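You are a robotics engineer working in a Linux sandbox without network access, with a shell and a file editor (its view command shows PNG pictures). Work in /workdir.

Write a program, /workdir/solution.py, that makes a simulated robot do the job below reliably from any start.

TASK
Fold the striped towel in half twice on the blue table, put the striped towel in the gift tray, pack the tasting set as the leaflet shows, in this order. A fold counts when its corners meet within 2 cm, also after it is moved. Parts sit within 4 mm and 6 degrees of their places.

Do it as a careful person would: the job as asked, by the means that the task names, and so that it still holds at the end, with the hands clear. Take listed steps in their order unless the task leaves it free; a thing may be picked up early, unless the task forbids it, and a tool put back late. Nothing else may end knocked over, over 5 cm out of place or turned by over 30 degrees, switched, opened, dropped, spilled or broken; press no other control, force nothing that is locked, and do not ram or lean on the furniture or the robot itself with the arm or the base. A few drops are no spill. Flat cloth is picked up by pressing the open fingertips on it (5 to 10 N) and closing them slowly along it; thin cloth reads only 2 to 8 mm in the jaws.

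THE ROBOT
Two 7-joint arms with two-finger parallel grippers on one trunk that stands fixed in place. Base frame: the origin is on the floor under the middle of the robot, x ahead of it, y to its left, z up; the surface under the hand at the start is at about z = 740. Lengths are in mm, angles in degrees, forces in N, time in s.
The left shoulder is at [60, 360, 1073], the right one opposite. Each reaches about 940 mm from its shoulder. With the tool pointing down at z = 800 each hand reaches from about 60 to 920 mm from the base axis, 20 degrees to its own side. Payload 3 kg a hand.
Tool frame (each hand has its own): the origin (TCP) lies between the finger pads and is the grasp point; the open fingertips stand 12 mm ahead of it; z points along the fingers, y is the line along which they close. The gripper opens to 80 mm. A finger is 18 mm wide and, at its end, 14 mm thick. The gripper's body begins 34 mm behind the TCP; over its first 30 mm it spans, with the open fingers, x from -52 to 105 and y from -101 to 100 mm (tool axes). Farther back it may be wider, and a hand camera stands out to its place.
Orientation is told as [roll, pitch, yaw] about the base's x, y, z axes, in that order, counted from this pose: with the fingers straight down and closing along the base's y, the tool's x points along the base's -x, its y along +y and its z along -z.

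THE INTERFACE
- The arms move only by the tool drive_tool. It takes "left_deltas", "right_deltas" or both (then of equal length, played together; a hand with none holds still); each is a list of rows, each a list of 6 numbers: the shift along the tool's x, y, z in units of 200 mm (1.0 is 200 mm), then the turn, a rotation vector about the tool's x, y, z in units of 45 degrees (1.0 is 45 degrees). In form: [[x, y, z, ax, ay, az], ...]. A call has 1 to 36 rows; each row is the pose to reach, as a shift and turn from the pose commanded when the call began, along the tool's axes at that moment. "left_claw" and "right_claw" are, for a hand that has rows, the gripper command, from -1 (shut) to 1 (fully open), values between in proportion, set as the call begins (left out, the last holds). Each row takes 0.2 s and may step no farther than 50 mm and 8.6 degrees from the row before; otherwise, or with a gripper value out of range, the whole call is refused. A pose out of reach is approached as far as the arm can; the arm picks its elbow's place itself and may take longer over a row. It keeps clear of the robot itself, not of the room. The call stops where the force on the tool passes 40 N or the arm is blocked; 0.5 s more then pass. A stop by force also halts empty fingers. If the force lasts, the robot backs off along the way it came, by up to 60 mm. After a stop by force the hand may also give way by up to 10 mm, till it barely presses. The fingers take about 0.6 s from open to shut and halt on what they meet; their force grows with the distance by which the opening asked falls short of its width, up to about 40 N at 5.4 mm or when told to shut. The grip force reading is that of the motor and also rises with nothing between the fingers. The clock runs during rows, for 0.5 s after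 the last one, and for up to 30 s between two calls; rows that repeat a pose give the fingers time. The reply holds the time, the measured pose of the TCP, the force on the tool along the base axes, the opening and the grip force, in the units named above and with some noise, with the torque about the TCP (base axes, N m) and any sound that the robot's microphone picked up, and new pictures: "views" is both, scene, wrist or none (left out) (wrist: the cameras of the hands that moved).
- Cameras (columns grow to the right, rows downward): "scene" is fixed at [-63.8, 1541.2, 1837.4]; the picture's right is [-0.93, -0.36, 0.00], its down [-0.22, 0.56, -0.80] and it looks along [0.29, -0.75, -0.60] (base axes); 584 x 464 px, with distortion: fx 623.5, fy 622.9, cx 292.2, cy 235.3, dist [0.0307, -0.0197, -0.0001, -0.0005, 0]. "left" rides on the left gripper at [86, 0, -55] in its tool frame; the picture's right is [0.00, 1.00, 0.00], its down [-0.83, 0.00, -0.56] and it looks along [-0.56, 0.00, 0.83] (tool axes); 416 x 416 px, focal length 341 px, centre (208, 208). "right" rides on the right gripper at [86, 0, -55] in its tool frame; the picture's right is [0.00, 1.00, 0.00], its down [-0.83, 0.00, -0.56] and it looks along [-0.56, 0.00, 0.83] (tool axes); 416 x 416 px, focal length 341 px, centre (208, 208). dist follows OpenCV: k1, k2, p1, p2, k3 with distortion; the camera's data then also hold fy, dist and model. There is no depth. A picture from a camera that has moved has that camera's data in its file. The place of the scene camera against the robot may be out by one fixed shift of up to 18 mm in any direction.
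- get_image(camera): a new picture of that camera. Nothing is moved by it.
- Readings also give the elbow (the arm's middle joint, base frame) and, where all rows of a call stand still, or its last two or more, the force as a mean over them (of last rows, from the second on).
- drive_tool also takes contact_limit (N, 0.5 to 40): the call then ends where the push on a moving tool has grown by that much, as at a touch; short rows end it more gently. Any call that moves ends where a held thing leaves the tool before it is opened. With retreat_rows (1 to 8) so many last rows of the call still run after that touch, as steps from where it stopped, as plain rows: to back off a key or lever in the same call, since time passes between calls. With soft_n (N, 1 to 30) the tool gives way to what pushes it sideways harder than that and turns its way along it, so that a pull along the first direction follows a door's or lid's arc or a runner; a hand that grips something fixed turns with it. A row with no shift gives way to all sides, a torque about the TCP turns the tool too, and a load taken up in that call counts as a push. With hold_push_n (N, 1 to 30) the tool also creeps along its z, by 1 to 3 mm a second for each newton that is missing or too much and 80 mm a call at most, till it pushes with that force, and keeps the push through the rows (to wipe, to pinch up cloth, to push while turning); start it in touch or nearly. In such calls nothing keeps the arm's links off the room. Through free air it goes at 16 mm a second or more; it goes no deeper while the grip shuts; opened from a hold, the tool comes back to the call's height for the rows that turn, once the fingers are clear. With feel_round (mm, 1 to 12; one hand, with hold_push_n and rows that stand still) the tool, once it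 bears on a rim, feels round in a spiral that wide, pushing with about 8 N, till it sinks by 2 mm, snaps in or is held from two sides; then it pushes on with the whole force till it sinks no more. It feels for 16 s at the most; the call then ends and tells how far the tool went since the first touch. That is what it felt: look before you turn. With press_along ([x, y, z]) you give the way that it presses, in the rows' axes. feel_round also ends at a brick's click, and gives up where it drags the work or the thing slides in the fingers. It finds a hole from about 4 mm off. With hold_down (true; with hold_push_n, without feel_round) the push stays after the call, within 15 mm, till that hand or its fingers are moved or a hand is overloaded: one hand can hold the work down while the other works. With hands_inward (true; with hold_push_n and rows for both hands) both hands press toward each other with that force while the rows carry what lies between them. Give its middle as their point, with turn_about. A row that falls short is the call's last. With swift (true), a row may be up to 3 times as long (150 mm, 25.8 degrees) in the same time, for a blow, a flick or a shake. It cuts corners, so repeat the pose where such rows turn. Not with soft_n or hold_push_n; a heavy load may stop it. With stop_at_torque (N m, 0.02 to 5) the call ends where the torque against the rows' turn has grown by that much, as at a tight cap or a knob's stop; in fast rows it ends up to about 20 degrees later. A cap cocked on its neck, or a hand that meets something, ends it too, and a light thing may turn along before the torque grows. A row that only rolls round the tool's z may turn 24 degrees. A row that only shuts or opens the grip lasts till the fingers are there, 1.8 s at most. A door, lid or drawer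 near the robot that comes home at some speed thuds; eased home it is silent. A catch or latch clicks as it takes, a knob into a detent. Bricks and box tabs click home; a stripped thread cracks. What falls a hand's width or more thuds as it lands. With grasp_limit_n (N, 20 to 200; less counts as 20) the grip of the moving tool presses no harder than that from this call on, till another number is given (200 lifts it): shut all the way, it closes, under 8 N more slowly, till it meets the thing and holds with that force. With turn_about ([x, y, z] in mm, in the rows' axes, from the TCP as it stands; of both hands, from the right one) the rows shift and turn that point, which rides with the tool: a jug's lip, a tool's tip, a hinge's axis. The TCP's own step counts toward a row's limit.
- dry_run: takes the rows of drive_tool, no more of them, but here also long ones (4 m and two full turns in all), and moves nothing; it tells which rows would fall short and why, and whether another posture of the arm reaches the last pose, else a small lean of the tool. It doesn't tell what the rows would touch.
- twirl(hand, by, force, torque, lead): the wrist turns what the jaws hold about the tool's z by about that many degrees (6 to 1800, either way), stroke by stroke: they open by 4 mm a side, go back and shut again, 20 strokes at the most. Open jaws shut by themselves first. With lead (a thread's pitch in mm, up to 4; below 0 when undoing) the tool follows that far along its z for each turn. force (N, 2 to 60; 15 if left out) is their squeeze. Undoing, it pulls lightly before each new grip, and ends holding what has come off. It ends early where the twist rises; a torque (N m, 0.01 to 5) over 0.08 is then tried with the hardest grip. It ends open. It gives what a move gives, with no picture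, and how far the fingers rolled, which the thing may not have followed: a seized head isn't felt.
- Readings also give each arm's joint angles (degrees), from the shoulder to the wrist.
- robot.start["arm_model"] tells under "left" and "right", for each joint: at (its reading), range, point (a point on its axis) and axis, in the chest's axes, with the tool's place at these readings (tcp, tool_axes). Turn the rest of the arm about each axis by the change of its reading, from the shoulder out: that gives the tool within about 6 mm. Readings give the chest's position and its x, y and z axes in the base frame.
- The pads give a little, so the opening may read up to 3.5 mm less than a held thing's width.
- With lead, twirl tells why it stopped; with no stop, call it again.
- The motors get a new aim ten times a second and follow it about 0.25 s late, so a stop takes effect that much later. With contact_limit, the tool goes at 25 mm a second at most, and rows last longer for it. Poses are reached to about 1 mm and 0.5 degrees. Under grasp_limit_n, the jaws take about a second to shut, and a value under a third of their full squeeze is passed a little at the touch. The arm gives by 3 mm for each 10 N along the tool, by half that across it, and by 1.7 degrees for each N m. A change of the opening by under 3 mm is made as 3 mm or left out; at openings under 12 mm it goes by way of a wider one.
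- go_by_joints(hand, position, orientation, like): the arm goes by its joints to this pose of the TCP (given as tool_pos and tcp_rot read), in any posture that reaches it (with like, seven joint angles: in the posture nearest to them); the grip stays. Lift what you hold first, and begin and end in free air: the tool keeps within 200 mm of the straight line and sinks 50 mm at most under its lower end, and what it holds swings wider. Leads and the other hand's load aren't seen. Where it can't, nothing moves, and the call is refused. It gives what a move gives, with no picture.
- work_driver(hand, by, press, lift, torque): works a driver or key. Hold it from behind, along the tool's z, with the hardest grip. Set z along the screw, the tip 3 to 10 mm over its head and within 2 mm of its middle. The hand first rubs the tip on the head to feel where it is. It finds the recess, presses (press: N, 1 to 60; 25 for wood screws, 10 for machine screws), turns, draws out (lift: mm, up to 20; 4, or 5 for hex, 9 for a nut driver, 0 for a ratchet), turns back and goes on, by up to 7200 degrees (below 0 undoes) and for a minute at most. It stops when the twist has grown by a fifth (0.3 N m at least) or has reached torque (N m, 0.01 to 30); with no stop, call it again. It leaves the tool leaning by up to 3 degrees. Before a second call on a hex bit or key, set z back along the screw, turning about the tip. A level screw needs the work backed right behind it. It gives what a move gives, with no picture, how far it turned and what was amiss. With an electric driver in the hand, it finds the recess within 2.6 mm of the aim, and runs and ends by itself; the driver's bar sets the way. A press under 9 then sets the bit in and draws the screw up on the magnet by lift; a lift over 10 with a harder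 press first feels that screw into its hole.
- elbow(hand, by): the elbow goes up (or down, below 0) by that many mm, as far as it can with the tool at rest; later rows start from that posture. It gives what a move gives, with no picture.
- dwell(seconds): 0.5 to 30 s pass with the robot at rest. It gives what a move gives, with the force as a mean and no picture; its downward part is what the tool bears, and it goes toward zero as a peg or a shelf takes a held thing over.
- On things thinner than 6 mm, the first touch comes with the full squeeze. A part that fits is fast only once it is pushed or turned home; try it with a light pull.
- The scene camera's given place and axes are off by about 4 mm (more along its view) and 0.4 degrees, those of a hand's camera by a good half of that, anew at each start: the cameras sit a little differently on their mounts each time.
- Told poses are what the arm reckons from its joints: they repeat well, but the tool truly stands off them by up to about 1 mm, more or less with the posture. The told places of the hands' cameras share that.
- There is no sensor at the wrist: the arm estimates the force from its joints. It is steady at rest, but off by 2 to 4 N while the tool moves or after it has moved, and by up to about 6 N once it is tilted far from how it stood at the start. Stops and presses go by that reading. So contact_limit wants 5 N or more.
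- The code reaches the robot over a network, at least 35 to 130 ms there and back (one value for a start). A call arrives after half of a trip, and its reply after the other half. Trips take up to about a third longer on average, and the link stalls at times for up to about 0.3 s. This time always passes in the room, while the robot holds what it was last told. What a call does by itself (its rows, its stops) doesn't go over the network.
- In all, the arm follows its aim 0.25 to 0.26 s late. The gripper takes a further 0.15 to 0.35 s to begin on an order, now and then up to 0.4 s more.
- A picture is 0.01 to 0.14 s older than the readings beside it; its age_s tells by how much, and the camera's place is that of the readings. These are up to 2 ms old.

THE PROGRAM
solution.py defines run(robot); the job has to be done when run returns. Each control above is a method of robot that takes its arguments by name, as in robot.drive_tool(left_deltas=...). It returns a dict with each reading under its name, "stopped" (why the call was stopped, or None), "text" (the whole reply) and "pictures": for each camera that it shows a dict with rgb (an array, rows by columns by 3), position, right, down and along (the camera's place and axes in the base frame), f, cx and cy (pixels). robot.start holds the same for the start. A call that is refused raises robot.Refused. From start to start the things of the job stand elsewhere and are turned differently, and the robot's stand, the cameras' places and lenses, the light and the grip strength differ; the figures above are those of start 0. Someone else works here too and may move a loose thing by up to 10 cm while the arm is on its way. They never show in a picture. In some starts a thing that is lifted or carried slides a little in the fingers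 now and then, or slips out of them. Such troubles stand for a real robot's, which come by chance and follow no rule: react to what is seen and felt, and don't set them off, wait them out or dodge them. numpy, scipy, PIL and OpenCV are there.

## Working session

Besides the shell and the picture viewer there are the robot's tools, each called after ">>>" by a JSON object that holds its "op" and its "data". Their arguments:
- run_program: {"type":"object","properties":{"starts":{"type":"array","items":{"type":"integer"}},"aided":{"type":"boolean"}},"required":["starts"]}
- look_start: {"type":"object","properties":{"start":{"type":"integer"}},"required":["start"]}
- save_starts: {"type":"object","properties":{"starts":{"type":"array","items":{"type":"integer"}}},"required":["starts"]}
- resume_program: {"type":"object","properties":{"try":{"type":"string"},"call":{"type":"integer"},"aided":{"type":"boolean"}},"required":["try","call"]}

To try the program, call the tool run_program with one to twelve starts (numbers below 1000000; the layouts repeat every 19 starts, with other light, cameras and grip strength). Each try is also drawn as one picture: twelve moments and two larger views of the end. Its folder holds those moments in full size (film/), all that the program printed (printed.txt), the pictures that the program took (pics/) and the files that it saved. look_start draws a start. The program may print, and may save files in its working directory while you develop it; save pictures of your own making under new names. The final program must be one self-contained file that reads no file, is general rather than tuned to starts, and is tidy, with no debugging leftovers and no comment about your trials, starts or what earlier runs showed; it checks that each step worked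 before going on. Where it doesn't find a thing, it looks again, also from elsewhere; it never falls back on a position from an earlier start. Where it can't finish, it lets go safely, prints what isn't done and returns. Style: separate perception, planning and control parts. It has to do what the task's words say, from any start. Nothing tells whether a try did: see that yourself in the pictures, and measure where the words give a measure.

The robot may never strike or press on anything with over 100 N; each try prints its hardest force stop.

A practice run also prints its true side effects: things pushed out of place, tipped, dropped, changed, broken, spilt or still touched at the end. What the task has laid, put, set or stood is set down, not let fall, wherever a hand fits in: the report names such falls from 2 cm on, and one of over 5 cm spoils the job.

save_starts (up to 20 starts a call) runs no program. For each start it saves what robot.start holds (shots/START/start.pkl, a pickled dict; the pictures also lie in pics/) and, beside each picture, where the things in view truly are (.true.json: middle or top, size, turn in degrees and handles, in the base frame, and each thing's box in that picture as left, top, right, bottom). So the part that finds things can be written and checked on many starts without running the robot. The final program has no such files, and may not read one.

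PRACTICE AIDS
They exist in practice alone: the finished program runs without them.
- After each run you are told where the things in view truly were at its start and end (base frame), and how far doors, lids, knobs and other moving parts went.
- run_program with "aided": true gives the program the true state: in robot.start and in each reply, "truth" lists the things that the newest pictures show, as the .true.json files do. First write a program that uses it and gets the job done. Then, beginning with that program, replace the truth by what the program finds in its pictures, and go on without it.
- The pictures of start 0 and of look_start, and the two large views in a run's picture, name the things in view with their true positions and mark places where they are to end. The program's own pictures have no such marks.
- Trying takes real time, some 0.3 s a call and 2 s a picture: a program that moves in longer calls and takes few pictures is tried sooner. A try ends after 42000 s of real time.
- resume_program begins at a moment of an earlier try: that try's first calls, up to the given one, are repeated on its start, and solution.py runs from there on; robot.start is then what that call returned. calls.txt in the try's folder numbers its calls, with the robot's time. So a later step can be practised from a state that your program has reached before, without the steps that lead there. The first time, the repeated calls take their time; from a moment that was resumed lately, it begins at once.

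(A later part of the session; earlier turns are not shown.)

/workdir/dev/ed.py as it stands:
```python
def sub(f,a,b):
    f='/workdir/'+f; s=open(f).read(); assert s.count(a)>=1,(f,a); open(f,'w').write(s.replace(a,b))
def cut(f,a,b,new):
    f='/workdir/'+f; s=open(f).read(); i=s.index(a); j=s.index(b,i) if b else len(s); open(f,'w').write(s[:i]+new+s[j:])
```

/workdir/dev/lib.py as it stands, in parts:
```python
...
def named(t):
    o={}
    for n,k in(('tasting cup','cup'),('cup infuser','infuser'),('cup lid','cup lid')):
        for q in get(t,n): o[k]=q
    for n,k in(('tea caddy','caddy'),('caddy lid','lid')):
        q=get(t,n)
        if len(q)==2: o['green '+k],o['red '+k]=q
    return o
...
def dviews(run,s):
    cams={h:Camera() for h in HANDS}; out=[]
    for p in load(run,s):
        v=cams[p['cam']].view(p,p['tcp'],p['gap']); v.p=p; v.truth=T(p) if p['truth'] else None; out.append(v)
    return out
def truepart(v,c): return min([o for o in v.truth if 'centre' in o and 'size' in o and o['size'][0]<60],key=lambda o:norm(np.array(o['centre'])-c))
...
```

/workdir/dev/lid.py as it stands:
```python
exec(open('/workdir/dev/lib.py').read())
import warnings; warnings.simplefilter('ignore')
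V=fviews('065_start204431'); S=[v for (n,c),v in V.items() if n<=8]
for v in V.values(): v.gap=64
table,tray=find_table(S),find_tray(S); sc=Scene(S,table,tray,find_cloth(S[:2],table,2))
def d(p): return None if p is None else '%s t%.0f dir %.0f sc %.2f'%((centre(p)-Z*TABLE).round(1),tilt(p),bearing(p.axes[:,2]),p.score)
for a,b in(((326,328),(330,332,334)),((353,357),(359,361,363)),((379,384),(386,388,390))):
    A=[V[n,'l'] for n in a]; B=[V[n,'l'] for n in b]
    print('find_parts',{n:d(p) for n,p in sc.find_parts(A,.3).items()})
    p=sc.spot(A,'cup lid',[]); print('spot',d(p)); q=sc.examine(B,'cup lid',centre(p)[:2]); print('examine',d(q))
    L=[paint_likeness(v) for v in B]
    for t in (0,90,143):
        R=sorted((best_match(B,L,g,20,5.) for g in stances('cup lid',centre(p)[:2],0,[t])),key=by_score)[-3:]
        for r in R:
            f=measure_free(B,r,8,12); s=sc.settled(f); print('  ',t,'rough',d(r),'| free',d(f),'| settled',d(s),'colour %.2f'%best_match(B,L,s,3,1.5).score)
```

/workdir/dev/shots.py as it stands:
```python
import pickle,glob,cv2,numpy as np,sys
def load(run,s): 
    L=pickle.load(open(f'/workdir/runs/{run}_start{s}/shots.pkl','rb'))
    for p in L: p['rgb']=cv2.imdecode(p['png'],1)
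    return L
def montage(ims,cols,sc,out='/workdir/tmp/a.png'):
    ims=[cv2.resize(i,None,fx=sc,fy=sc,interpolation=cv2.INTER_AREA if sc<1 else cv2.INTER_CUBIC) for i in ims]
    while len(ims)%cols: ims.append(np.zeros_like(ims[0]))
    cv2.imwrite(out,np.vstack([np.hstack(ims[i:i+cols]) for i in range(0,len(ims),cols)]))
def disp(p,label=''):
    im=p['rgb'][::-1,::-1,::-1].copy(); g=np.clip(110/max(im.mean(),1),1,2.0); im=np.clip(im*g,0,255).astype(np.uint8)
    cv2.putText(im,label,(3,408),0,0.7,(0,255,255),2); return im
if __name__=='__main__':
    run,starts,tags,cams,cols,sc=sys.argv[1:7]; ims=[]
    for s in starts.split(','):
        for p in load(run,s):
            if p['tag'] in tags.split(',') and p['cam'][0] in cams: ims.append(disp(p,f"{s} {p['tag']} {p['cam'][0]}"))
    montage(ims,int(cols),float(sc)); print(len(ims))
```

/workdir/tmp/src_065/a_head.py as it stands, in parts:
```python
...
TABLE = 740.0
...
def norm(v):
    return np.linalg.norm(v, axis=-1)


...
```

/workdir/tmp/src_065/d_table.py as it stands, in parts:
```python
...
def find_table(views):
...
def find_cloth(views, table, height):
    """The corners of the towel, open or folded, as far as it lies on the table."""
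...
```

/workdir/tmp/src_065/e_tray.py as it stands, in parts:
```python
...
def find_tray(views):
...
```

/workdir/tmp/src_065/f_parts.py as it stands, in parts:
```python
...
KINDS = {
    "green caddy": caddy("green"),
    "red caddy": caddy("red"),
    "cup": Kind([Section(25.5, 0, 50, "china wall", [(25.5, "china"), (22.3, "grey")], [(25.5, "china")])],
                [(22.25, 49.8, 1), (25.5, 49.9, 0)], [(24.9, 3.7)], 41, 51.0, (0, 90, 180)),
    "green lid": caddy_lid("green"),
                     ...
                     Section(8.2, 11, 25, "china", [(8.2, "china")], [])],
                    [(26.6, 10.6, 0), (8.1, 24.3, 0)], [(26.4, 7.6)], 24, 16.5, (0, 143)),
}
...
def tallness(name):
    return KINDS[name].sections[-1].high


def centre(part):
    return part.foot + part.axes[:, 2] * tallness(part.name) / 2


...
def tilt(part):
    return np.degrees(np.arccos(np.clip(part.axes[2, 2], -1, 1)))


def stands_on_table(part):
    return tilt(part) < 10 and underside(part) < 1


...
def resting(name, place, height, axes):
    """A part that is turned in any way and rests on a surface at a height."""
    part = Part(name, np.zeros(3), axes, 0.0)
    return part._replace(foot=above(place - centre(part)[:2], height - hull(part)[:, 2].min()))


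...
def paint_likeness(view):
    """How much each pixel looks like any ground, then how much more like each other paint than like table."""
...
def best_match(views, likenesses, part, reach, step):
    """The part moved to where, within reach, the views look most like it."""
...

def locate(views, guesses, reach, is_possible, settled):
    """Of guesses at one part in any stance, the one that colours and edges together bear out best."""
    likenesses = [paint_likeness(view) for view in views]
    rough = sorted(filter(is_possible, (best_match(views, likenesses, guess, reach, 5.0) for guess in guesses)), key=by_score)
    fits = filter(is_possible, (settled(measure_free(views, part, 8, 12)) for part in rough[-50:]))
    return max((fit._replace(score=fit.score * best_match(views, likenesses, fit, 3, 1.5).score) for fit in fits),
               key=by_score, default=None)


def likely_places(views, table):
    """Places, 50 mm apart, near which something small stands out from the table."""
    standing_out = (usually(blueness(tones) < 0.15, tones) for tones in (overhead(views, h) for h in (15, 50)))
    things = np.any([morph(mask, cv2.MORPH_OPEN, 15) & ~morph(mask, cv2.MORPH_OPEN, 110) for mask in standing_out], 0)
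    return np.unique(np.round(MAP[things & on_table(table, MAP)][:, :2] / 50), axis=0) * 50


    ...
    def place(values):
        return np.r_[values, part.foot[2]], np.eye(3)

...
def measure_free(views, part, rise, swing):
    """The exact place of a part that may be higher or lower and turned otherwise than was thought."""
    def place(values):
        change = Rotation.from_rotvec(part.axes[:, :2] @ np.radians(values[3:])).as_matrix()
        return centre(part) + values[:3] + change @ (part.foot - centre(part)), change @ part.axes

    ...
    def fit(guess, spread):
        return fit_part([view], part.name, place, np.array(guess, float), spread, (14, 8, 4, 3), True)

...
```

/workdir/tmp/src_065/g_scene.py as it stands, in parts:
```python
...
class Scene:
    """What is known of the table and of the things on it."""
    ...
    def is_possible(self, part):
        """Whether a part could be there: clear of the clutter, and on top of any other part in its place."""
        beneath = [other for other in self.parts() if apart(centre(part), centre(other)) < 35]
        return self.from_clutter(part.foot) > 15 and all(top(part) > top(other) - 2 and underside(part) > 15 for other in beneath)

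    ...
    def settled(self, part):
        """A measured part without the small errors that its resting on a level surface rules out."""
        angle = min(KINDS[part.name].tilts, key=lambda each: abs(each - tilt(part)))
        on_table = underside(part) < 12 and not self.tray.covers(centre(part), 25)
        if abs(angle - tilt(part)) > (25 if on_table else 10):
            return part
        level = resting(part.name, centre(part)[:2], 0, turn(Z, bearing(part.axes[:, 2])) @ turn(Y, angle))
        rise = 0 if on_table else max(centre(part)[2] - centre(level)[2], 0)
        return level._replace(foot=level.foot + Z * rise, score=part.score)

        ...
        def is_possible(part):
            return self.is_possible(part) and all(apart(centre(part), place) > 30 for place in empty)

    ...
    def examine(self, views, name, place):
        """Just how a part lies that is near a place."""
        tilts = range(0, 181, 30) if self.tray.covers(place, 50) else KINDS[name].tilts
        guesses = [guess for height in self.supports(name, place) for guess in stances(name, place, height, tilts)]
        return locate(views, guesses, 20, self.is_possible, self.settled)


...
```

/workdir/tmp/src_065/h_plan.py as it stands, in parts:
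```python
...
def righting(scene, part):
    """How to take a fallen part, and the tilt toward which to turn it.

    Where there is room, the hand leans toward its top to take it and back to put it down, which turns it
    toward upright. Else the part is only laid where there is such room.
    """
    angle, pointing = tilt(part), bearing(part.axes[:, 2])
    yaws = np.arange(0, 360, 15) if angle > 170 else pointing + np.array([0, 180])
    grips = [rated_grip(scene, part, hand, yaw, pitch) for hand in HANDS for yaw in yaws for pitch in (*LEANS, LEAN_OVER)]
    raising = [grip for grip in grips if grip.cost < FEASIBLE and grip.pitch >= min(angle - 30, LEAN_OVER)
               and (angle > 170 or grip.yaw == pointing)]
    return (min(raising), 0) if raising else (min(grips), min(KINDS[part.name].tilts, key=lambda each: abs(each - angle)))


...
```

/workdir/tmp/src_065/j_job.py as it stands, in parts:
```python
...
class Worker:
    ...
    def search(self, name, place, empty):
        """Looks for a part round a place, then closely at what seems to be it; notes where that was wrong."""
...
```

```bash
cd /workdir; cat dev/ed.py; cat dev/build.sh; cat dev/x_swing.py; cat dev/x_drop.py; cat dev/mkstate.py; cat dev/wrap.py; ls runs | tail -30
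```

```text
def sub(f,a,b):
    f='/workdir/'+f; s=open(f).read(); assert s.count(a)>=1,(f,a); open(f,'w').write(s.replace(a,b))
def cut(f,a,b,new):
    f='/workdir/'+f; s=open(f).read(); i=s.index(a); j=s.index(b,i) if b else len(s); open(f,'w').write(s[:i]+new+s[j:])
#!/bin/bash
# build.sh [extra files...]  -> solution.py ; "final" builds without logging
cd /workdir
if [ "$1" = final ]; then cat src/[a-z]_*.py > solution.py; else cat src/[a-z]_*.py dev/wrap.py "$@" > solution.py; fi
python3 -m pyflakes solution.py 2>/dev/null | grep -v "redefinition\|imported but" ; python3 -c "import ast;ast.parse(open('/workdir/solution.py').read())" && wc -l solution.py
def _scene(w):
    sc=Scene.__new__(Scene); sc.table,sc.tray,sc.towel=Table(*_ST['table']),Tray(*_ST['tray']),_ST['towel']
    sc.loose={n:Part(*p) for n,p in _ST['loose'].items()}; sc.packed={}; sc.failed_grips=[]; sc.clutter=np.float32(_ST['clutter']); w.scene=sc
    for n in PACKED: sc.packed[n]=sc.loose.pop(n)
    sc.move_tray(sc.tray)
    for h,c in w.rig.cameras.items(): c.balance,c.mounts=_ST['cams'][h]
    return sc
def _run(robot):
    w=Folder(robot); rig=w.rig; sc=_scene(w)
    if HELD:
        name,hand=HELD; sc.loose.pop(name); opt=seat_option(sc,hand,name)
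        p=upright(name,(600,0)); w.held[hand]=in_tool(p,grip_pose(p,opt)); w.lost_at[name]=np.array([600,114,740.])
        try: w.insert(opt); w.release(hand,30); w.finish(name,opt)
        except Trouble as t: print('Trying again',t); w.free_hands()
    for n in WANT:
        if n not in sc.packed: w.keep_at(n,w.pack,lambda p:False)
    w.watch_tray([30])
_insert=Packer.insert; _SAB={}
def _sab(s,option):
    rig,hand=s.rig,option.hand; name=s.held[hand].name
    if not _SAB:
        rng=np.random.default_rng(int(abs(rig.robot.start['left_tool_pos'][1])*10)+SEED); _SAB['rng']=rng
        for n in rng.choice(list(SEATS),NDROP,replace=False): _SAB[n]=rng.choice(KINDS_OF_DROP)
        if FIXED: _SAB.update(FIXED)
    kind=_SAB.pop(name,None); rng=_SAB['rng']
    if kind is None: return _insert(s,option)
    log('SABOTAGE',name,kind); held=s.held[hand]; sc=s.scene
    def at(place,height,rot): return resting(name,place[:2],height,rot@held.axes).foot-rot@held.foot,rot
    if kind=='carry':
        goal=aim_pose(name,sc.tray.hole(SEATS[name].hole),option); way=s.way(hand,goal)
        ks=[k for k,p in enumerate(way[:-3]) if sc.tray.covers(p[0],70)] or [len(way)//2]; k=int(rng.choice(ks))
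        s.travel(hand,way[k]); rig.move({hand:way[k+1:k+5]},jaws=76); rig.stay([hand],jaws=0); raise Trouble('sabotage')
    if kind=='aim': s.travel(hand,aim_pose(name,sc.tray.hole(SEATS[name].hole),option))
    elif kind=='towel': p=sc.tray.compartment()+rng.uniform(-50,50,2); s.travel(hand,at(p,55,attitude(twisted(hand,p,0),rng.uniform(0,30))))
    elif kind=='rim': p=sc.tray.compartment()+heading(sc.tray.row)[:2]*104*np.sign(heading(sc.tray.row)[1]); s.travel(hand,at(p,44,attitude(twisted(hand,p,0),option.pitch)))
    else:
        p=free_spot(sc,name,np.array([480,SIDE[hand]*100.]),[hand],room=150,reach=560)[0]
        s.travel(hand,at(p,35 if kind=='side' else 90,attitude(twisted(hand,p,rng.uniform(60,100)),option.pitch+(60 if 'lid' not in name else 85))))
    rig.stay([hand],3,jaws=75); rig.shift([hand],Z*40); rig.stay([hand],jaws=0)
    raise Trouble('sabotage')
Packer.insert=_sab
FIXED=None; SEED=0; NDROP=3; KINDS_OF_DROP=['aim','aim','carry','carry','carry','carry','towel','rim']
import sys; exec(open('/workdir/dev/lib.py').read())
import base64,zlib
d=sys.argv[1]
V=fviews(d); views=[v for (n,c),v in V.items() if n<=9]
table,tray=find_table(views),find_tray(views); towel=find_cloth(views[:2],table,2)
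sc=Scene(views,table,tray,towel); sc.loose=sc.find_parts(views,.5)
print(table,tray,{n:p.foot.round() for n,p in sc.loose.items()})
cams={h:Camera() for h in HANDS}
for (n,c),v in V.items():
    if n<=int(sys.argv[2]) and (n<=9 or (n,"l") in V and (n,"r") in V):
        h='left' if c=='l' else 'right'; p={k:np.array(x) for k,x in json.load(open(f'/workdir/runs/{d}/pics/{n:03d}_{h}.json')).items()}; p['rgb']=cv2.imread(f'/workdir/runs/{d}/pics/{n:03d}_{h}.png')[...,::-1]; cams[h].view(p,v.tool,64)
st=dict(cams={h:(c.balance,c.mounts) for h,c in cams.items()},table=tuple(table),tray=tuple(tray),towel=towel,clutter=np.int16(sc.clutter.clip(-300,300)),loose={n:tuple(p) for n,p in sc.loose.items()})
open('/workdir/tmp/state.py','w').write('import base64,zlib\n_ST=_pk.loads(zlib.decompress(base64.b64decode(%r)))\n'%base64.b64encode(zlib.compress(pickle.dumps(st))).decode())


# ---- development logging
import pickle as _pk, inspect as _in, time as _t, traceback as _tb, builtins as _b
_LOG=open('log.txt','w'); _S=dict(rig=None,shots=[],truth=None,calls=0)
np.set_printoptions(precision=1,suppress=True,linewidth=250,legacy='1.25')
def log(*a):
    r=_S['rig']; _LOG.write('%5.1f #%d '%(r.readings['time'] if r else 0,_S['calls'])+' '.join(str(x) for x in a)+'\n'); _LOG.flush()
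def print(*a): log('PRINT',*a); _b.print('t%.0f'%_S['rig'].readings['time'],*a)
def _things():
    t=_S['truth']; return (t['things'] if isinstance(t,dict) else t) or []
def _stack(): return [f.function for f in _in.stack(0)[2:] if f.function not in('w','run','_run','<lambda>','<module>','<dictcomp>','<listcomp>') and not f.function.startswith('_')][:6]
def _fmt(x):
    if isinstance(x,Part): return '%s %s tilt %.1f sc %.2f'%(x.name,x.foot-Z*TABLE*(x.foot[2]>500),tilt(x),x.score)
    if isinstance(x,Option): return '(%s yaw %.0f pitch %.0f cost %.0f)'%(x.hand,x.yaw,x.pitch,x.cost)
    if isinstance(x,Fit): return '%s sup %.2f'%(x.values,x.support)
    if isinstance(x,dict): return '; '.join(_fmt(v) for v in x.values())
    if isinstance(x,np.ndarray): return str(x.round(1).tolist())
    if isinstance(x,(View,Scene,list,Worker)) or callable(x): return ''
    return str(x)
def _near(p):
    L=[o for o in _things() if 'centre' in o and 'size' in o and o['size'][0]<60]
    if not L: return ''
    o=min(L,key=lambda o:norm(np.array(o['centre'])-centre(p))); return 'TRUE %s d%s tilt %s'%(o['name'],(np.array(o['centre'])-centre(p)).round(1).tolist(),o['tilt'])
def _towel():
    for o in _things():
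        if o['name']=='striped towel' and 'own_corners' in o:
            c=np.array(o['own_corners']); return 'TRUE %s pairs %.0f %.0f all %.0f'%(c.astype(int).tolist(),norm(c[0]-c[1]),norm(c[2]-c[3]),max(norm(p-q) for p in c for q in c))
    return ''
def _wrap(owner,name,after=None,before=False):
    f=globals()[name] if owner is None else getattr(owner,name)
    def w(*a,**k):
        if before: log('>',name,*[t for t in map(_fmt,a) if t])
        t0=_t.process_time(); r=f(*a,**k)
        if after and after(r,*a)!='': log(' ',name,after(r,*a),'(%.1fs)'%(_t.process_time()-t0) if _t.process_time()-t0>1 else '')
        return r
    if owner is None: globals()[name]=w
    else: setattr(owner,name,w)
_play=Rig.play
def _newplay(s,rows,jaws=None,**o):
    r=_play(s,rows,jaws,**o); R=s.readings; _S['calls']+=1
    if R.get('truth') is not None:
        old=[o for o in _things() if 'centre' in o and 'own_corners' not in o]; _S['truth']=R['truth']; new=[o for o in _things() if 'centre' in o and 'own_corners' not in o]
        if [o['name'] for o in old]==[o['name'] for o in new]:
            for a,b in zip(old,new):
                if norm(np.subtract(a['centre'],b['centre']))>8 and all(apart(b['centre'],s.pose(h)[0])>25 or s.gap(h)>56 or s.gap(h)<8 for h in HANDS): log('  MOVED',a['name'],a['centre'],b['centre'],'tilt',b.get('tilt'),[s.pose(h)[0].round() for h in rows],_stack()[:3])
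    extra=[l[:170] for l in R['text'].split('\n') if 'short by' in l or 'heard' in l]
    if (r and 'as much as' not in r) or extra: log('  !',(r or '')[:90],extra,[(R[h+'_tool_pos'],[int(a) for a in R[h+'_joint angles']]) for h in rows],_stack()[:4])
    if any(f in _stack() for f in('fold_again','lay_in_tray')) and not any(f in _stack() for f in('inspect_towel','draw_to_edge','travel','watch')): log('  .',_towel(),[(np.array(R[h+'_tool_pos'])-Z*TABLE).round().tolist() for h in rows])
    for c,p in R['pictures'].items():
        _S['shots'].append(dict({k:v for k,v in p.items() if k!='rgb'},png=cv2.imencode('.png',p['rgb'])[1],tag='/'.join(_stack()[2:5]),cam=c,truth=R.get('truth'),tcp=s.pose(c),gap=s.gap(c),call=_S['calls'],time=R['time'],held=dict((h,tuple(v)) for h,v in _S['w'].held.items()),joints=R[c+'_joint angles']))
    if R['pictures'] and len(_S['shots'])%6==0: _pk.dump(_S['shots'],open('shots.pkl','wb'))
    return r
Rig.play=_newplay
_J=lambda s,h:[int(a) for a in s.readings[h+'_joint angles']]
_st=Rig.straighten
def _newst(s,h,p): _st(s,h,p); log('  straighten',h,_J(s,h)); _S['calls']+=1
Rig.straighten=_newst
_wrap(Folder,'scoop_up',lambda r,s,*a:'gaps %s %s'%(s.rig.gap('left'),s.rig.gap('right')))
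_wrap(Packer,'is_seated',lambda r,s,h:'' if r else 'NOT SEATED')
_wrap(Rig,'pinch',lambda r,s,h,*a:(h,s.gap(h),_J(s,h)))
_wrap(Rig,'feel',lambda r,s,h,p,*a:'%s z %.1f off %s j %s'%(r,s.pose(h)[0][2]-TABLE,_fmt(s.pose(h)[0]-p[0]),_J(s,h)[2:]))
_wrap(None,'find_cloth',lambda r,*a:r is not None and '%s sides %s %s'%(_fmt(r),np.array(sides(r)),_towel()))
_wrap(None,'find_tray',lambda r,*a:r)
_wrap(None,'lies_in_tray',lambda r,p,t:'share_in_tray %s %s'%(p is not None and round(t.contains(MAP[p],8).mean(),2),_towel()))
_wrap(None,'blue_begins',lambda r,v,x,a,b,h,*k:'%.1f from %.1f %s'%(r,x,_towel()) if h else '')
_wrap(None,'landing',lambda r,s,h,held,*a:'%s %s tilt %.0f dir %.0f'%(_fmt(r[0]),wrist_angles(h,r),tilt(in_base(held,r)),bearing(in_base(held,r).axes[:,2])))
_wrap(None,'measure_seat',lambda r,*a:_fmt(r))
_wrap(None,'measure_held',lambda r,v,p:'%s moved %s %s'%(_fmt(r),_fmt((r.foot-p.foot)@v.tool[1]),_near(r)))
_wrap(None,'measure_standing',lambda r,v,p:_fmt(r)+' '+_near(r)) if 0 else None
_wrap(Scene,'find_parts',lambda r,*a:'; '.join('%s %s %.2f'%(n,p.foot[:2].round().astype(int),p.score) for n,p in r.items()))
for _n in('spot','examine'): _wrap(Scene,_n,lambda r,*a:'None' if r is None else '%s c%s t%.0f dir %.0f sc %.2f %s'%(r.name,(centre(r)-Z*TABLE).round().astype(int),tilt(r),bearing(r.axes[:,2]),r.score,_near(r)))
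_wrap(Packer,'confirm',lambda r,s,h,p:'%s moved %.1f %s'%(_fmt(r),apart(r.foot,p.foot),_near(r)))
for _n in 'pick set_down insert free_hands stand_up'.split(): _wrap(Packer,_n,before=True)
for _n in 'fold_once fold_again lay_in_tray'.split(): _wrap(Folder,_n,before=True)
_wrap(Packer,'pack',lambda r,s,n:_fmt(s.scene.packed[n])+' '+_near(s.scene.packed[n]) if n in s.scene.packed else '')
_wrap(Worker,'survey',lambda r,s:(s.scene.table,[np.median(c.mounts,0) for c in s.rig.cameras.values()],[len(c.mounts) for c in s.rig.cameras.values()]))
_init=Worker.__init__
def _newinit(s,robot): _init(s,robot); _S['rig']=s.rig; _S['w']=s
Worker.__init__=_newinit
_run=run
def run(robot):
    try: _run(robot)
    except Exception: log(_tb.format_exc()); raise
    finally: log('END'); _pk.dump(_S['shots'],open('shots.pkl','wb'))
054_start778820
055_start778820
056_start778820
057_start778820
058_start883388
059_start883388
060_start883388
061_start22027
061_start232409
061_start275571
061_start316169
061_start353722
061_start490633
061_start513929
061_start720351
061_start916147
061_start959160
062_start959160
063_start959160
064_start959160
065_start163468
065_start170362
065_start178493
065_start204431
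065_start431112
065_start559604
065_start774535
065_start775137
065_start95278
065_start954430
```

```bash
cd /workdir; cat runs/065_start204431/printed.txt | tail -40; grep -n "" runs/065_start204431/calls.txt | sed -n '300,400p' | cut -c1-170
```

```text
Trying again: the cup is not where it should be.
Trying again: stopped in row 7 (left hand): the held thing left the tool.
Trying again: the cup lid is not where it should be.
Trying again: the cup lid is not where it should be.
Trying again: the cup lid is not where it should be.
Trying again: the cup lid is not where it should be.
Trying again: the cup lid is not where it should be.
Trying again: the cup lid is not where it should be.
Trying again: the cup lid is not where it should be.
Trying again: the cup lid is not where it should be.
Trying again: the cup lid is not where it should be.
Stopped: the cup lid could not be handled. Not done: pack the tasting set, check the result.
300:300 610.7 s drive_tool
301:301 612.2 s drive_tool
302:302 613.4 s drive_tool
303:303 618.3 s drive_tool
304:304 620.2 s go_by_joints
305:305 622.6 s drive_tool
306:306 623.3 s drive_tool
307:307 625.4 s drive_tool
308:308 626.7 s go_by_joints
309:309 629.5 s drive_tool
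310:310 630.2 s drive_tool
311:311 638.7 s drive_tool
312:312 639.5 s drive_tool
313:313 643.6 s drive_tool
314:314 644.4 s drive_tool
315:315 648.2 s drive_tool
316:316 649.0 s drive_tool
317:317 655.9 s drive_tool
318:318 656.7 s drive_tool
319:319 657.7 s drive_tool
320:320 658.5 s drive_tool
321:321 659.4 s drive_tool
322:322 660.5 s drive_tool
323:323 663.1 s drive_tool
324:324 670.3 s drive_tool
325:325 673.1 s drive_tool
326:326 674.7 s drive_tool
327:327 675.9 s drive_tool
328:328 681.3 s drive_tool
329:329 683.2 s go_by_joints
330:330 685.8 s drive_tool
331:331 686.6 s drive_tool
332:332 688.6 s drive_tool
333:333 689.8 s go_by_joints
334:334 692.6 s drive_tool
335:335 693.4 s drive_tool
336:336 700.4 s drive_tool
337:337 701.2 s drive_tool
338:338 705.4 s drive_tool
339:339 706.1 s drive_tool
340:340 710.0 s drive_tool
341:341 710.8 s drive_tool
342:342 714.8 s drive_tool
343:343 715.6 s drive_tool
344:344 716.4 s drive_tool
345:345 717.6 s drive_tool
346:346 724.2 s drive_tool
347:347 725.1 s go_by_joints
348:348 727.7 s drive_tool
349:349 728.5 s drive_tool
350:350 732.4 s drive_tool
351:351 733.2 s drive_tool
352:352 740.2 s drive_tool
353:353 741.0 s drive_tool
354:354 745.0 s drive_tool
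355:355 745.8 s drive_tool
356:356 749.6 s drive_tool
357:357 750.4 s drive_tool
358:358 754.3 s drive_tool
359:359 755.1 s drive_tool
360:360 755.9 s drive_tool
361:361 757.1 s drive_tool
362:362 763.7 s drive_tool
363:363 764.6 s go_by_joints
364:364 767.2 s drive_tool
365:365 768.0 s drive_tool
366:366 771.9 s drive_tool
367:367 772.6 s drive_tool
368:368 779.5 s drive_tool
369:369 780.3 s drive_tool
370:370 784.3 s drive_tool
371:371 785.1 s drive_tool
372:372 788.9 s drive_tool
373:373 789.7 s drive_tool
374:374 798.8 s drive_tool
375:375 799.5 s drive_tool
376:376 800.4 s drive_tool
377:377 801.6 s drive_tool
378:378 807.0 s drive_tool
379:379 808.0 s go_by_joints
380:380 810.5 s drive_tool
381:381 811.2 s drive_tool
382:382 815.1 s drive_tool
383:383 815.9 s drive_tool
384:384 822.9 s drive_tool
385:385 823.6 s drive_tool
386:386 827.7 s drive_tool
387:387 828.5 s drive_tool
388:388 832.3 s drive_tool
389:389 833.1 s drive_tool
390:390 842.1 s drive_tool
391:391 842.9 s drive_tool
392:392 843.9 s drive_tool
393:393 844.7 s drive_tool
394:394 845.5 s drive_tool
395:395 846.7 s drive_tool
396:396 849.5 s drive_tool
397:397 850.3 s drive_tool
398:398 854.1 s drive_tool
399:399 854.9 s drive_tool
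400:400 860.8 s drive_tool
```

```bash
cd /workdir; ls -t dev | head -60 | tr '\n' ' '; echo; cat dev/lib.py; grep -l "SABOTAGE" runs/*/log.txt | tr '\n' ' '; echo; grep -h "examine\| spot " runs/0[3-9]*/log.txt | wc -l; nproc
```

```text
lid.py x_fold2.py mkstate.py x_page.py x_swing.py x_drag.py h1.py lib.py pics.py judge.py leaf.py x_dry.py ik.py drag.py intray.py fold2.py x_drop.py rec.sh x_pack.py wrap.py e24.py e23.py e22.py e21.py e20.py v5.py dslib.py ds.py x_feel.py x_scoop.py v4.py v3.py x_look.py v2.py v1.py page.py x_txt.py x_cloth.py x_snag.py cloth.py p1.py ed.py x_hand.py x_survey.py build.sh t16.py t14.py t15.py t13.py t12.py t11.py t10.py t9.py t8.py t3.py t7.py t6.py t5.py t4.py t2.py 
import sys,glob,re,os; sys.path.insert(0,'/workdir/dev')
from util import truth,layout,get,start
from shots import load,montage,disp
from col import T,allruns
for f in sorted(glob.glob('/workdir/src/[a-z]_*.py')): exec(compile(open(f).read(),f,'exec'))
np.set_printoptions(precision=2,suppress=True,linewidth=200)
import pickle
try: MOUNTS=pickle.load(open('/workdir/tmp/mounts.pkl','rb'))
except Exception: MOUNTS={}
def views(run,s,raw=False):
    L=load(run,s); bal={}; out=[]
    for p in L:
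        if p['cam'] not in HANDS: continue
        if p['cam'] not in bal: bal[p['cam']]=table_balance(View(p,p['tcp'],p['gap']))
        v=View(p,p['tcp'],p['gap'],np.zeros(3) if raw else MOUNTS.get((s,p['cam']),np.zeros(3)),bal[p['cam']]); v.tag=p['tag']; v.cam=p['cam']; v.truth=T(p) if p['truth'] else None; out.append(v)
    return out
def runsof(r): return sorted(int(re.search(r'start(\d+)',f).group(1)) for f in glob.glob(f'/workdir/runs/{r}_start*/shots.pkl'))
def named(t):
    o={}
    for n,k in(('tasting cup','cup'),('cup infuser','infuser'),('cup lid','cup lid')):
        for q in get(t,n): o[k]=q
    for n,k in(('tea caddy','caddy'),('caddy lid','lid')):
        q=get(t,n)
        if len(q)==2: o['green '+k],o['red '+k]=q
    return o
def show(v,marks=(),label='',k=1):
    im=np.clip(v.image[...,::-1]*330,0,255).astype(np.uint8); im=cv2.resize(im,None,fx=k,fy=k)
    for pts,col in marks:
        for u in (np.reshape(pts,(-1,2))+.5)*k:
            if np.all(np.abs(u)<5000): cv2.circle(im,(int(u[0]),int(u[1])),1,col,-1)
    im=im[::-1,::-1].copy(); cv2.putText(im,label,(3,410*k),0,.6*k,(0,255,255),2); return im
def dviews(run,s):
    cams={h:Camera() for h in HANDS}; out=[]
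    for p in load(run,s):
        v=cams[p['cam']].view(p,p['tcp'],p['gap']); v.p=p; v.truth=T(p) if p['truth'] else None; out.append(v)
    return out
def truepart(v,c): return min([o for o in v.truth if 'centre' in o and 'size' in o and o['size'][0]<60],key=lambda o:norm(np.array(o['centre'])-c))
import json
def fviews(d):
    cams={h:Camera() for h in HANDS}; out={}
    A=np.array([[0,1,0],[-0.8275,0,-0.5615],[-0.5615,0,0.8275]]).T
    for f in sorted(glob.glob(f'/workdir/runs/{d}/pics/*.png')):
        n,c=os.path.basename(f)[:-4].split('_')
        if c=='scene' or int(n)==0: continue
        p={k:np.array(v) for k,v in json.load(open(f[:-4]+'.json')).items()}; p['rgb']=cv2.imread(f)[...,::-1]
        R=Rotation.from_matrix(np.column_stack([p['right'],p['down'],p['along']])@A.T).as_matrix()
        out[int(n),c[0]]=cams[c].view(p,(p['position']-R@CAMERA_AT,R),64 if int(n)<10 else 57)
    return out
runs/040_start134/log.txt runs/040_start136/log.txt runs/040_start137/log.txt runs/040_start141/log.txt runs/040_start145/log.txt runs/040_start146/log.txt runs/040_start147/log.txt runs/040_start148/log.txt runs/040_start149/log.txt runs/040_start150/log.txt runs/040_start151/log.txt runs/041_start147/log.txt runs/042_start152/log.txt runs/042_start153/log.txt runs/042_start154/log.txt runs/042_start155/log.txt runs/042_start156/log.txt runs/042_start157/log.txt runs/042_start158/log.txt runs/042_start159/log.txt runs/042_start160/log.txt runs/042_start161/log.txt runs/042_start162/log.txt runs/042_start163/log.txt 
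239
2
```

```bash
cd /workdir; grep "examine" runs/0[2-9]*/log.txt | sed 's/runs.//; s/.log.txt//' | cut -c1-190 | tail -70
```

```text
042_start156:721.7 #374   examine cup lid c[564 114  12] t0 dir 0 sc 0.77 TRUE cup lid d[0.5, -0.2, -0.5] tilt 0 
042_start158:314.5 #147   examine red caddy c[ 581 -490   41] t0 dir 0 sc 0.23 TRUE tea caddy d[-0.9, -0.9, 0.3] tilt 0 (2.3s)
042_start158:558.6 #276   examine red lid c[ 602 -600   70] t119 dir -124 sc 0.23 TRUE caddy lid d[-2.7, -2.6, 1.9] tilt 79 (2.2s)
042_start158:604.5 #294   examine red lid c[ 599 -601   72] t90 dir 50 sc 0.26 TRUE caddy lid d[0.5, -1.5, -0.1] tilt 79 (2.3s)
042_start158:652.8 #311   examine red lid c[ 598 -601   74] t90 dir 49 sc 0.24 TRUE caddy lid d[0.9, -1.6, -1.9] tilt 79 (2.0s)
042_start159:226.3 #96   examine green caddy c[ 465 -265   56] t11 dir -85 sc 0.35 TRUE tea caddy d[0.3, -1.1, -1.6] tilt 9 (2.4s)
042_start159:392.1 #161   examine red caddy c[ 536 -152   25] t90 dir 86 sc 0.57 TRUE tea caddy d[0.3, 0.2, 0.0] tilt 90 
042_start159:667.2 #281   examine red lid c[ 564 -295   64] t0 dir 0 sc 0.49 TRUE caddy lid d[0.5, -0.4, -1.1] tilt 0 (2.4s)
042_start159:718.7 #302   examine red lid c[ 566 -295   64] t0 dir 0 sc 0.51 TRUE caddy lid d[0.4, -0.1, -1.1] tilt 0 (2.2s)
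042_start159:774.0 #325   examine red lid c[ 566 -294   64] t0 dir 0 sc 0.50 TRUE caddy lid d[0.1, -0.8, -1.0] tilt 0 (2.2s)
042_start159:826.4 #346   examine red lid c[ 567 -294   64] t0 dir 0 sc 0.49 TRUE caddy lid d[0.5, -0.8, -1.3] tilt 0 (2.3s)
042_start159:878.5 #367   examine red lid c[ 567 -294   64] t0 dir 0 sc 0.50 TRUE caddy lid d[-0.2, -0.2, -1.1] tilt 0 (2.3s)
042_start159:936.8 #390   examine red lid c[ 567 -293   64] t0 dir 0 sc 0.51 TRUE caddy lid d[0.6, -0.7, -1.2] tilt 0 (2.4s)
042_start159:1059.1 #445   examine red lid c[ 578 -294   44] t144 dir -26 sc 0.19 TRUE tea caddy d[-13.2, -0.7, -6.0] tilt 71 (2.5s)
042_start159:1101.7 #461   examine red lid c[ 582 -298   61] t125 dir 173 sc 0.17 TRUE tea caddy d[-16.8, 3.0, -22.8] tilt 71 (2.4s)
042_start159:1127.3 #467   examine red lid c[ 527 -407   50] t100 dir -98 sc 0.11 TRUE caddy lid d[13.7, 113.1, -2.6] tilt 71 (2.1s)
042_start159:1152.4 #473   examine red lid c[ 547 -293   46] t128 dir 6 sc 0.17 TRUE caddy lid d[-6.0, -0.9, 1.4] tilt 71 (2.7s)
042_start159:1189.6 #483   examine red lid c[ 595 -294   49] t116 dir 152 sc 0.12 TRUE tea caddy d[-30.1, -1.4, -11.5] tilt 71 (2.1s)
042_start159:1216.5 #489   examine red lid c[ 452 -506   39] t108 dir -95 sc 0.12 TRUE tasting cup d[46.9, 216.1, -9.3] tilt 0 (2.1s)
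042_start159:1242.8 #495   examine red lid c[ 527 -470   32] t111 dir -98 sc 0.12 TRUE caddy lid d[14.4, 176.3, 15.3] tilt 71 (2.0s)
042_start159:1276.5 #505   examine red lid c[ 565 -365   52] t101 dir -98 sc 0.07 TRUE tea caddy d[-0.0, 69.8, -13.8] tilt 71 (2.1s)
042_start159:1300.8 #511   examine red lid c[ 480 -511   39] t110 dir -103 sc 0.12 TRUE tasting cup d[19.1, 220.8, -9.0] tilt 0 (2.2s)
042_start159:1325.4 #517   examine red lid c[ 582 -367   34] t108 dir 176 sc 0.08 TRUE tea caddy d[-16.8, 72.3, 4.1] tilt 71 (2.2s)
042_start159:1363.6 #529   examine red lid c[ 559 -280   81] t107 dir -94 sc 0.18 TRUE caddy lid d[-18.2, -13.9, -34.0] tilt 71 (2.5s)
042_start159:1411.5 #544   examine red lid c[ 578 -294   44] t145 dir -29 sc 0.22 TRUE tea caddy d[-12.9, -0.9, -6.2] tilt 71 (2.4s)
042_start159:1454.3 #560   examine red lid c[ 584 -296   48] t131 dir 173 sc 0.18 TRUE tea caddy d[-18.6, 0.9, -10.5] tilt 71 (2.6s)
042_start160:301.6 #137   examine red caddy c[ 550 -240   14] t79 dir 94 sc 0.10 TRUE tea caddy d[-11.9, -266.5, 29.1] tilt 52 (2.3s)
042_start160:328.8 #143   examine red caddy c[ 538 -508   41] t52 dir -29 sc 0.34 TRUE tea caddy d[-0.3, 0.5, 1.9] tilt 52 (2.5s)
042_start160:409.7 #171   examine red caddy c[529 -13  25] t90 dir 157 sc 0.48 TRUE tea caddy d[-1.1, -0.1, 0.0] tilt 90 
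042_start160:555.3 #241   examine cup c[ 539 -503   40] t153 dir -0 sc 0.26 TRUE tasting cup d[-1.7, 2.4, -9.8] tilt 89 (2.3s)
042_start160:596.0 #257   examine cup c[ 539 -505   40] t155 dir 30 sc 0.26 TRUE tasting cup d[-1.5, 3.8, -10.0] tilt 89 (2.3s)
042_start160:637.7 #273   examine cup c[ 539 -505   40] t158 dir 10 sc 0.26 TRUE tasting cup d[-2.0, 3.6, -10.1] tilt 89 (2.3s)
042_start160:681.4 #291   examine cup c[ 539 -504   40] t158 dir 8 sc 0.26 TRUE tasting cup d[-2.1, 2.9, -9.8] tilt 89 (2.2s)
042_start160:729.9 #310   examine cup c[ 541 -507   39] t156 dir 36 sc 0.24 TRUE tasting cup d[-2.1, 2.1, -8.9] tilt 89 (2.3s)
042_start160:771.8 #326   examine cup c[ 541 -508   40] t158 dir 14 sc 0.26 TRUE tasting cup d[-2.1, 2.7, -10.2] tilt 89 (2.5s)
042_start160:813.6 #342   examine cup c[ 541 -508   40] t156 dir 10 sc 0.26 TRUE tasting cup d[-2.3, 3.0, -9.8] tilt 89 (2.6s)
042_start160:855.0 #358   examine cup c[ 541 -508   39] t155 dir 28 sc 0.28 TRUE tasting cup d[-2.2, 3.3, -9.3] tilt 89 (2.4s)
042_start160:896.9 #374   examine cup c[ 541 -508   40] t156 dir 11 sc 0.25 TRUE tasting cup d[-2.3, 2.9, -10.3] tilt 89 (2.6s)
042_start160:939.0 #390   examine cup c[ 541 -509   40] t155 dir 32 sc 0.25 TRUE tasting cup d[-2.4, 3.7, -10.1] tilt 89 (2.4s)
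042_start161:589.3 #259   examine cup c[ 627 -405   32] t180 dir -172 sc 0.40 TRUE tasting cup d[0.4, -0.8, 1.9] tilt 171 (2.1s)
042_start161:653.6 #283   examine cup c[ 454 -100   25] t180 dir 68 sc 0.56 TRUE tasting cup d[0.7, -0.1, 0.0] tilt 180 
042_start161:690.4 #297   examine cup c[476 -26  25] t180 dir 5 sc 0.48 TRUE tasting cup d[1.3, 0.4, 0.0] tilt 180 
042_start161:756.9 #322   examine cup c[474 -30  26] t90 dir 138 sc 0.45 TRUE tasting cup d[1.1, -0.3, -0.5] tilt 89 
042_start161:906.0 #393   examine green lid c[ 574 -222    9] t0 dir 0 sc 0.64 TRUE caddy lid d[0.4, -0.4, 0.0] tilt 0 (1.9s)
042_start162:326.1 #141   examine red caddy c[ 709 -307   39] t71 dir -168 sc 0.32 TRUE tea caddy d[-0.3, 0.8, -0.7] tilt 71 (2.5s)
042_start162:373.3 #159   examine red caddy c[ 710 -306   39] t71 dir -168 sc 0.33 TRUE tea caddy d[-0.9, 0.4, -0.9] tilt 71 (2.3s)
042_start162:424.0 #179   examine red caddy c[ 710 -306   39] t71 dir -168 sc 0.33 TRUE tea caddy d[-0.0, 0.4, -0.5] tilt 71 (2.4s)
042_start162:474.8 #199   examine red caddy c[ 711 -306   39] t71 dir -169 sc 0.33 TRUE tea caddy d[-0.5, 0.3, -0.7] tilt 71 (2.5s)
042_start162:522.0 #217   examine red caddy c[ 712 -306   39] t71 dir -169 sc 0.33 TRUE tea caddy d[-0.8, 0.4, -1.0] tilt 71 (2.3s)
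042_start162:568.5 #235   examine red caddy c[ 713 -306   39] t71 dir -169 sc 0.32 TRUE tea caddy d[-0.0, 0.4, -1.1] tilt 71 (2.2s)
042_start162:618.0 #255   examine red caddy c[ 713 -306   39] t71 dir -169 sc 0.33 TRUE tea caddy d[-0.0, 0.4, -1.1] tilt 71 (2.0s)
042_start162:668.5 #275   examine red caddy c[ 715 -306   39] t71 dir -169 sc 0.33 TRUE tea caddy d[-0.5, 0.6, -0.6] tilt 71 (2.4s)
042_start162:714.0 #293   examine red caddy c[ 715 -306   39] t71 dir -169 sc 0.32 TRUE tea caddy d[-0.5, 0.8, -0.6] tilt 71 (2.4s)
042_start163:294.9 #124   examine green caddy c[ 307 -301   38] t0 dir 0 sc 0.27 TRUE tea caddy d[-1.2, 1.1, -1.3] tilt 0 (2.5s)
042_start163:391.0 #148   examine green caddy c[ 307 -301   39] t0 dir 0 sc 0.26 TRUE tea caddy d[-1.2, 1.0, -1.7] tilt 0 (2.2s)
042_start163:486.6 #172   examine green caddy c[ 307 -301   39] t0 dir 0 sc 0.26 TRUE tea caddy d[-1.1, 0.8, -1.7] tilt 0 (2.1s)
042_start163:583.2 #196   examine green caddy c[ 310 -301   40] t0 dir 0 sc 0.24 TRUE tea caddy d[-4.2, 1.5, -3.3] tilt 0 (2.3s)
042_start163:676.0 #220   examine green caddy c[ 307 -301   39] t0 dir 0 sc 0.27 TRUE tea caddy d[-0.9, 1.0, -1.9] tilt 0 (2.2s)
042_start163:771.0 #244   examine green caddy c[ 307 -300   38] t0 dir 0 sc 0.26 TRUE tea caddy d[-0.5, -0.1, -1.3] tilt 0 (2.3s)
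042_start163:864.2 #268   examine green caddy c[ 307 -300   39] t0 dir 0 sc 0.26 TRUE tea caddy d[-0.7, 0.1, -1.7] tilt 0 (2.1s)
042_start163:959.6 #292   examine green caddy c[ 307 -301   39] t0 dir 0 sc 0.27 TRUE tea caddy d[-0.9, 1.0, -1.8] tilt 0 (2.2s)
042_start163:1053.3 #316   examine green caddy c[ 307 -300   38] t0 dir 0 sc 0.26 TRUE tea caddy d[-0.7, 0.1, -1.4] tilt 0 (2.4s)
044_start175:530.1 #273   examine red lid c[ 500 -351   63] t0 dir 0 sc 0.46 TRUE caddy lid d[0.8, 0.0, 0.3] tilt 0 (2.6s)
044_start175:576.0 #291   examine red lid c[ 500 -351   63] t0 dir 0 sc 0.47 TRUE caddy lid d[-0.2, -0.1, 0.4] tilt 0 (2.5s)
055_start778820:478.0 #26   examine cup c[ 708 -311   37] t121 dir 102 sc 0.23  (4.5s)
055_start778820:547.6 #51   examine cup c[614 -46  26] t90 dir -29 sc 0.36  (1.3s)
055_start778820:649.7 #84   examine cup c[563   1  26] t90 dir -156 sc 0.40  (1.3s)
055_start778820:739.8 #113   examine cup c[564   6  25] t0 dir 0 sc 0.49  (1.3s)
057_start778820:557.2 #117   examine infuser c[ 557 -111   24] t79 dir 160 sc 0.50  (1.1s)
057_start778820:639.1 #146   examine infuser c[511 -68  24] t79 dir 27 sc 0.56  (1.5s)
```

```bash
cd /workdir; cat > /tmp/e.py <<'EOF'
exec(open('/workdir/dev/ed.py').read())
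sub('src/f_parts.py','24, 16.5, (0, 143)),','24, 16.5, (0, 90, 143)),')
sub('src/f_parts.py','''def stands_on_table(part):''','''def stable_tilt(part):
    """Of the tilts at which a part can rest on a level surface, the one nearest to its own."""
    return min(KINDS[part.name].tilts, key=lambda each: abs(each - tilt(part)))


def stands_on_table(part):''')
cut('src/f_parts.py','def locate(','def likely_places','''def locate(views, guesses, reach, is_possible, settled):
    """Of guesses at one part, the one that colours and edges together bear out best; a stable stance is preferred."""
    def credit(part):
        return part.score * (1.0 if abs(stable_tilt(part) - tilt(part)) < 1 else 0.75)

    likenesses = [paint_likeness(view) for view in views]
    rough = sorted(filter(is_possible, (best_match(views, likenesses, guess, reach, 5.0) for guess in guesses)), key=by_score)
    fits = filter(is_possible, (settled(measure_free(views, part, 8, 12)) for part in rough[-50:]))
    return max((fit._replace(score=fit.score * best_match(views, likenesses, fit, 3, 1.5).score) for fit in fits),
               key=credit, default=None)


''')
sub('src/g_scene.py','''        angle = min(KINDS[part.name].tilts, key=lambda each: abs(each - tilt(part)))
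''','''        angle = stable_tilt(part)
''')
sub('src/h_plan.py','(min(grips), min(KINDS[part.name].tilts, key=lambda each: abs(each - angle)))','(min(grips), stable_tilt(part))')
EOF
python3 /tmp/e.py; python3 dev/lid.py | grep "^spot\|^examine"; cat dev/shots.py | head -30; cat dev/col.py | head; grep -h "examine\| spot " runs/042_start156/log.txt | head
```

```text
spot [407.7 317.4  15.1] t143 dir -61 sc 0.86
examine [406.6 317.3  12.5] t0 dir 0 sc 0.79
spot [458.8 273.9  12.5] t0 dir 0 sc 0.81
examine [458.5 272.2  12.5] t0 dir 0 sc 0.77
spot [471.3 286.8  27. ] t90 dir 54 sc 0.47
examine [470.4 285.3  27. ] t90 dir 59 sc 0.52
import pickle,glob,cv2,numpy as np,sys
def load(run,s): 
    L=pickle.load(open(f'/workdir/runs/{run}_start{s}/shots.pkl','rb'))
    for p in L: p['rgb']=cv2.imdecode(p['png'],1)
    return L
def montage(ims,cols,sc,out='/workdir/tmp/a.png'):
    ims=[cv2.resize(i,None,fx=sc,fy=sc,interpolation=cv2.INTER_AREA if sc<1 else cv2.INTER_CUBIC) for i in ims]
    while len(ims)%cols: ims.append(np.zeros_like(ims[0]))
    cv2.imwrite(out,np.vstack([np.hstack(ims[i:i+cols]) for i in range(0,len(ims),cols)]))
def disp(p,label=''):
    im=p['rgb'][::-1,::-1,::-1].copy(); g=np.clip(110/max(im.mean(),1),1,2.0); im=np.clip(im*g,0,255).astype(np.uint8)
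    cv2.putText(im,label,(3,408),0,0.7,(0,255,255),2); return im
if __name__=='__main__':
    run,starts,tags,cams,cols,sc=sys.argv[1:7]; ims=[]
    for s in starts.split(','):
        for p in load(run,s):
            if p['tag'] in tags.split(',') and p['cam'][0] in cams: ims.append(disp(p,f"{s} {p['tag']} {p['cam'][0]}"))
    montage(ims,int(cols),float(sc)); print(len(ims))
import sys,glob,re; sys.path.insert(0,'dev')
from util import *; from shots import *
def T(p): return p['truth'] if isinstance(p['truth'],list) else p['truth']['things']
def proj(p,P):
    P=np.array(P,float)-p['position']; d=P@np.array(p['along'])
    return np.stack([P@np.array(p['right'])/d*p['f']+p['cx']-.5,P@np.array(p['down'])/d*p['f']+p['cy']-.5],-1)
def allruns():
    seen={}
    for f in sorted(glob.glob('/workdir/runs/0*/shots.pkl')):
        r,s=re.search(r'(\d+)_start(\d+)',f).groups()
259.4 #126   spot green caddy c[436 -27  32] t0 dir 0 sc 0.62 TRUE tea caddy d[-0.4, -1.4, 0.0] tilt 0 (4.6s)
339.2 #170   spot red caddy c[628  40  32] t0 dir 0 sc 0.69 TRUE tea caddy d[-0.6, -1.3, 0.0] tilt 0 (3.2s)
418.6 #214   spot cup c[655  33  25] t0 dir 0 sc 0.55 TRUE tasting cup d[-1.0, -1.6, 0.0] tilt 0 (3.4s)
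623.1 #328   spot infuser c[ 494 -130   20] t0 dir 0 sc 0.69 TRUE cup infuser d[-2.4, -3.7, 0.0] tilt 0 (7.6s)
704.3 #368   spot cup lid c[565 115   9] t178 dir 4 sc 0.84 TRUE cup lid d[0.4, -1.0, 3.4] tilt 0 (2.4s)
721.7 #374   examine cup lid c[564 114  12] t0 dir 0 sc 0.77 TRUE cup lid d[0.5, -0.2, -0.5] tilt 0 
761.6 #389   spot cup lid c[565 115  12] t0 dir 0 sc 0.84 TRUE cup lid d[0.2, -1.0, -0.5] tilt 0 (2.5s)
```

```bash
cd /workdir; cat > dev/exam.py <<'EOF'
exec(open('/workdir/dev/lib.py').read())
import warnings; warnings.simplefilter('ignore')
CAND=[]
def locate(views, guesses, reach, is_possible, settled):
    likenesses = [paint_likeness(view) for view in views]
    rough = sorted(filter(is_possible, (best_match(views, likenesses, guess, reach, 5.0) for guess in guesses)), key=by_score)
    out=[]
    for part in rough[-50:]:
        f=measure_free(views, part, 8, 12); s=settled(f)
        if not is_possible(s): continue
        re_=measure_free(views,s,1,2).score if s is not f else f.score
        out.append(dict(c=centre(s),t=tilt(s),free=tilt(f),edge=f.score,re=re_,col=best_match(views, likenesses, s, 3, 1.5).score,stable=abs(stable_tilt(s)-tilt(s))<1))
    return out
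res=[]
for f in sys.argv[2:]:
    run,s=re.search(r'(\d+)_start(\d+)',f).groups(); lines=open(f).read().split('\n')
    if not any('examine' in l and 'TRUE' in l for l in lines): continue
    V=dviews(run,s); S=[v for v in V if 'survey' in v.p['tag']]
    table,tray=find_table(S),find_tray(S); sc=Scene(S,table,tray,find_cloth(S[:2],table,2)); last={}
    for l in lines:
        m=re.search(r'#(\d+) +(spot|examine) (\D+) c\[(.*?)\]',l)
        if not m: continue
        n,kind,name,c=int(m[1]),m[2],m[3],np.array(m[4].split(),float)
        if kind=='spot': place=c; continue
        W=[v for v in V if v.p['call']<=n][-3:]; t=truepart(W[-1],c+Z*TABLE); tc=np.array(t['centre'])
        key=(name,tuple((tc/8).round()),round(t['tilt']/10))
        if key in last: continue
        last[key]=1
        N=named(W[-1].truth)
        sc.loose={k:resting(k,np.array(o['centre'][:2]),o['centre'][2]-TABLE-tallness(k)/2,np.eye(3)) for k,o in N.items() if o['tilt']<10 and o is not t and norm(np.array(o['centre'])-tc)>1}
        res.append(dict(run=f'{run}_{s}#{n}',name=name,true=(t['name'],tc,t['tilt']),cands=sc.examine(W,name,place[:2])))
pickle.dump(res,open(sys.argv[1],'wb'))
EOF
(python3 dev/exam.py tmp/ex1.pkl runs/040*/log.txt runs/041*/log.txt > tmp/ex1.out 2>&1 &) ; time python3 dev/exam.py tmp/ex2.pkl runs/04[2-9]*/log.txt runs/03[5-9]*/log.txt; sleep 20; cat tmp/ex1.out; ls -la tmp/ex*.pkl
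```

```text
Traceback (most recent call last):
  File "/workdir/dev/exam.py", line 25, in <module>
    W=[v for v in V if v.p['call']<=n][-3:]; t=truepart(W[-1],c+Z*TABLE); tc=np.array(t['centre'])
                                               ~~~~~~~~^^^^^^^^^^^^^^^^^
  File "<string>", line 37, in truepart
TypeError: 'NoneType' object is not iterable
-rw-r--r-- 1 agent agent 215154 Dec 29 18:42 tmp/ex2.pkl
real	2m51.380s
user	2m51.515s
sys	0m4.126s
```

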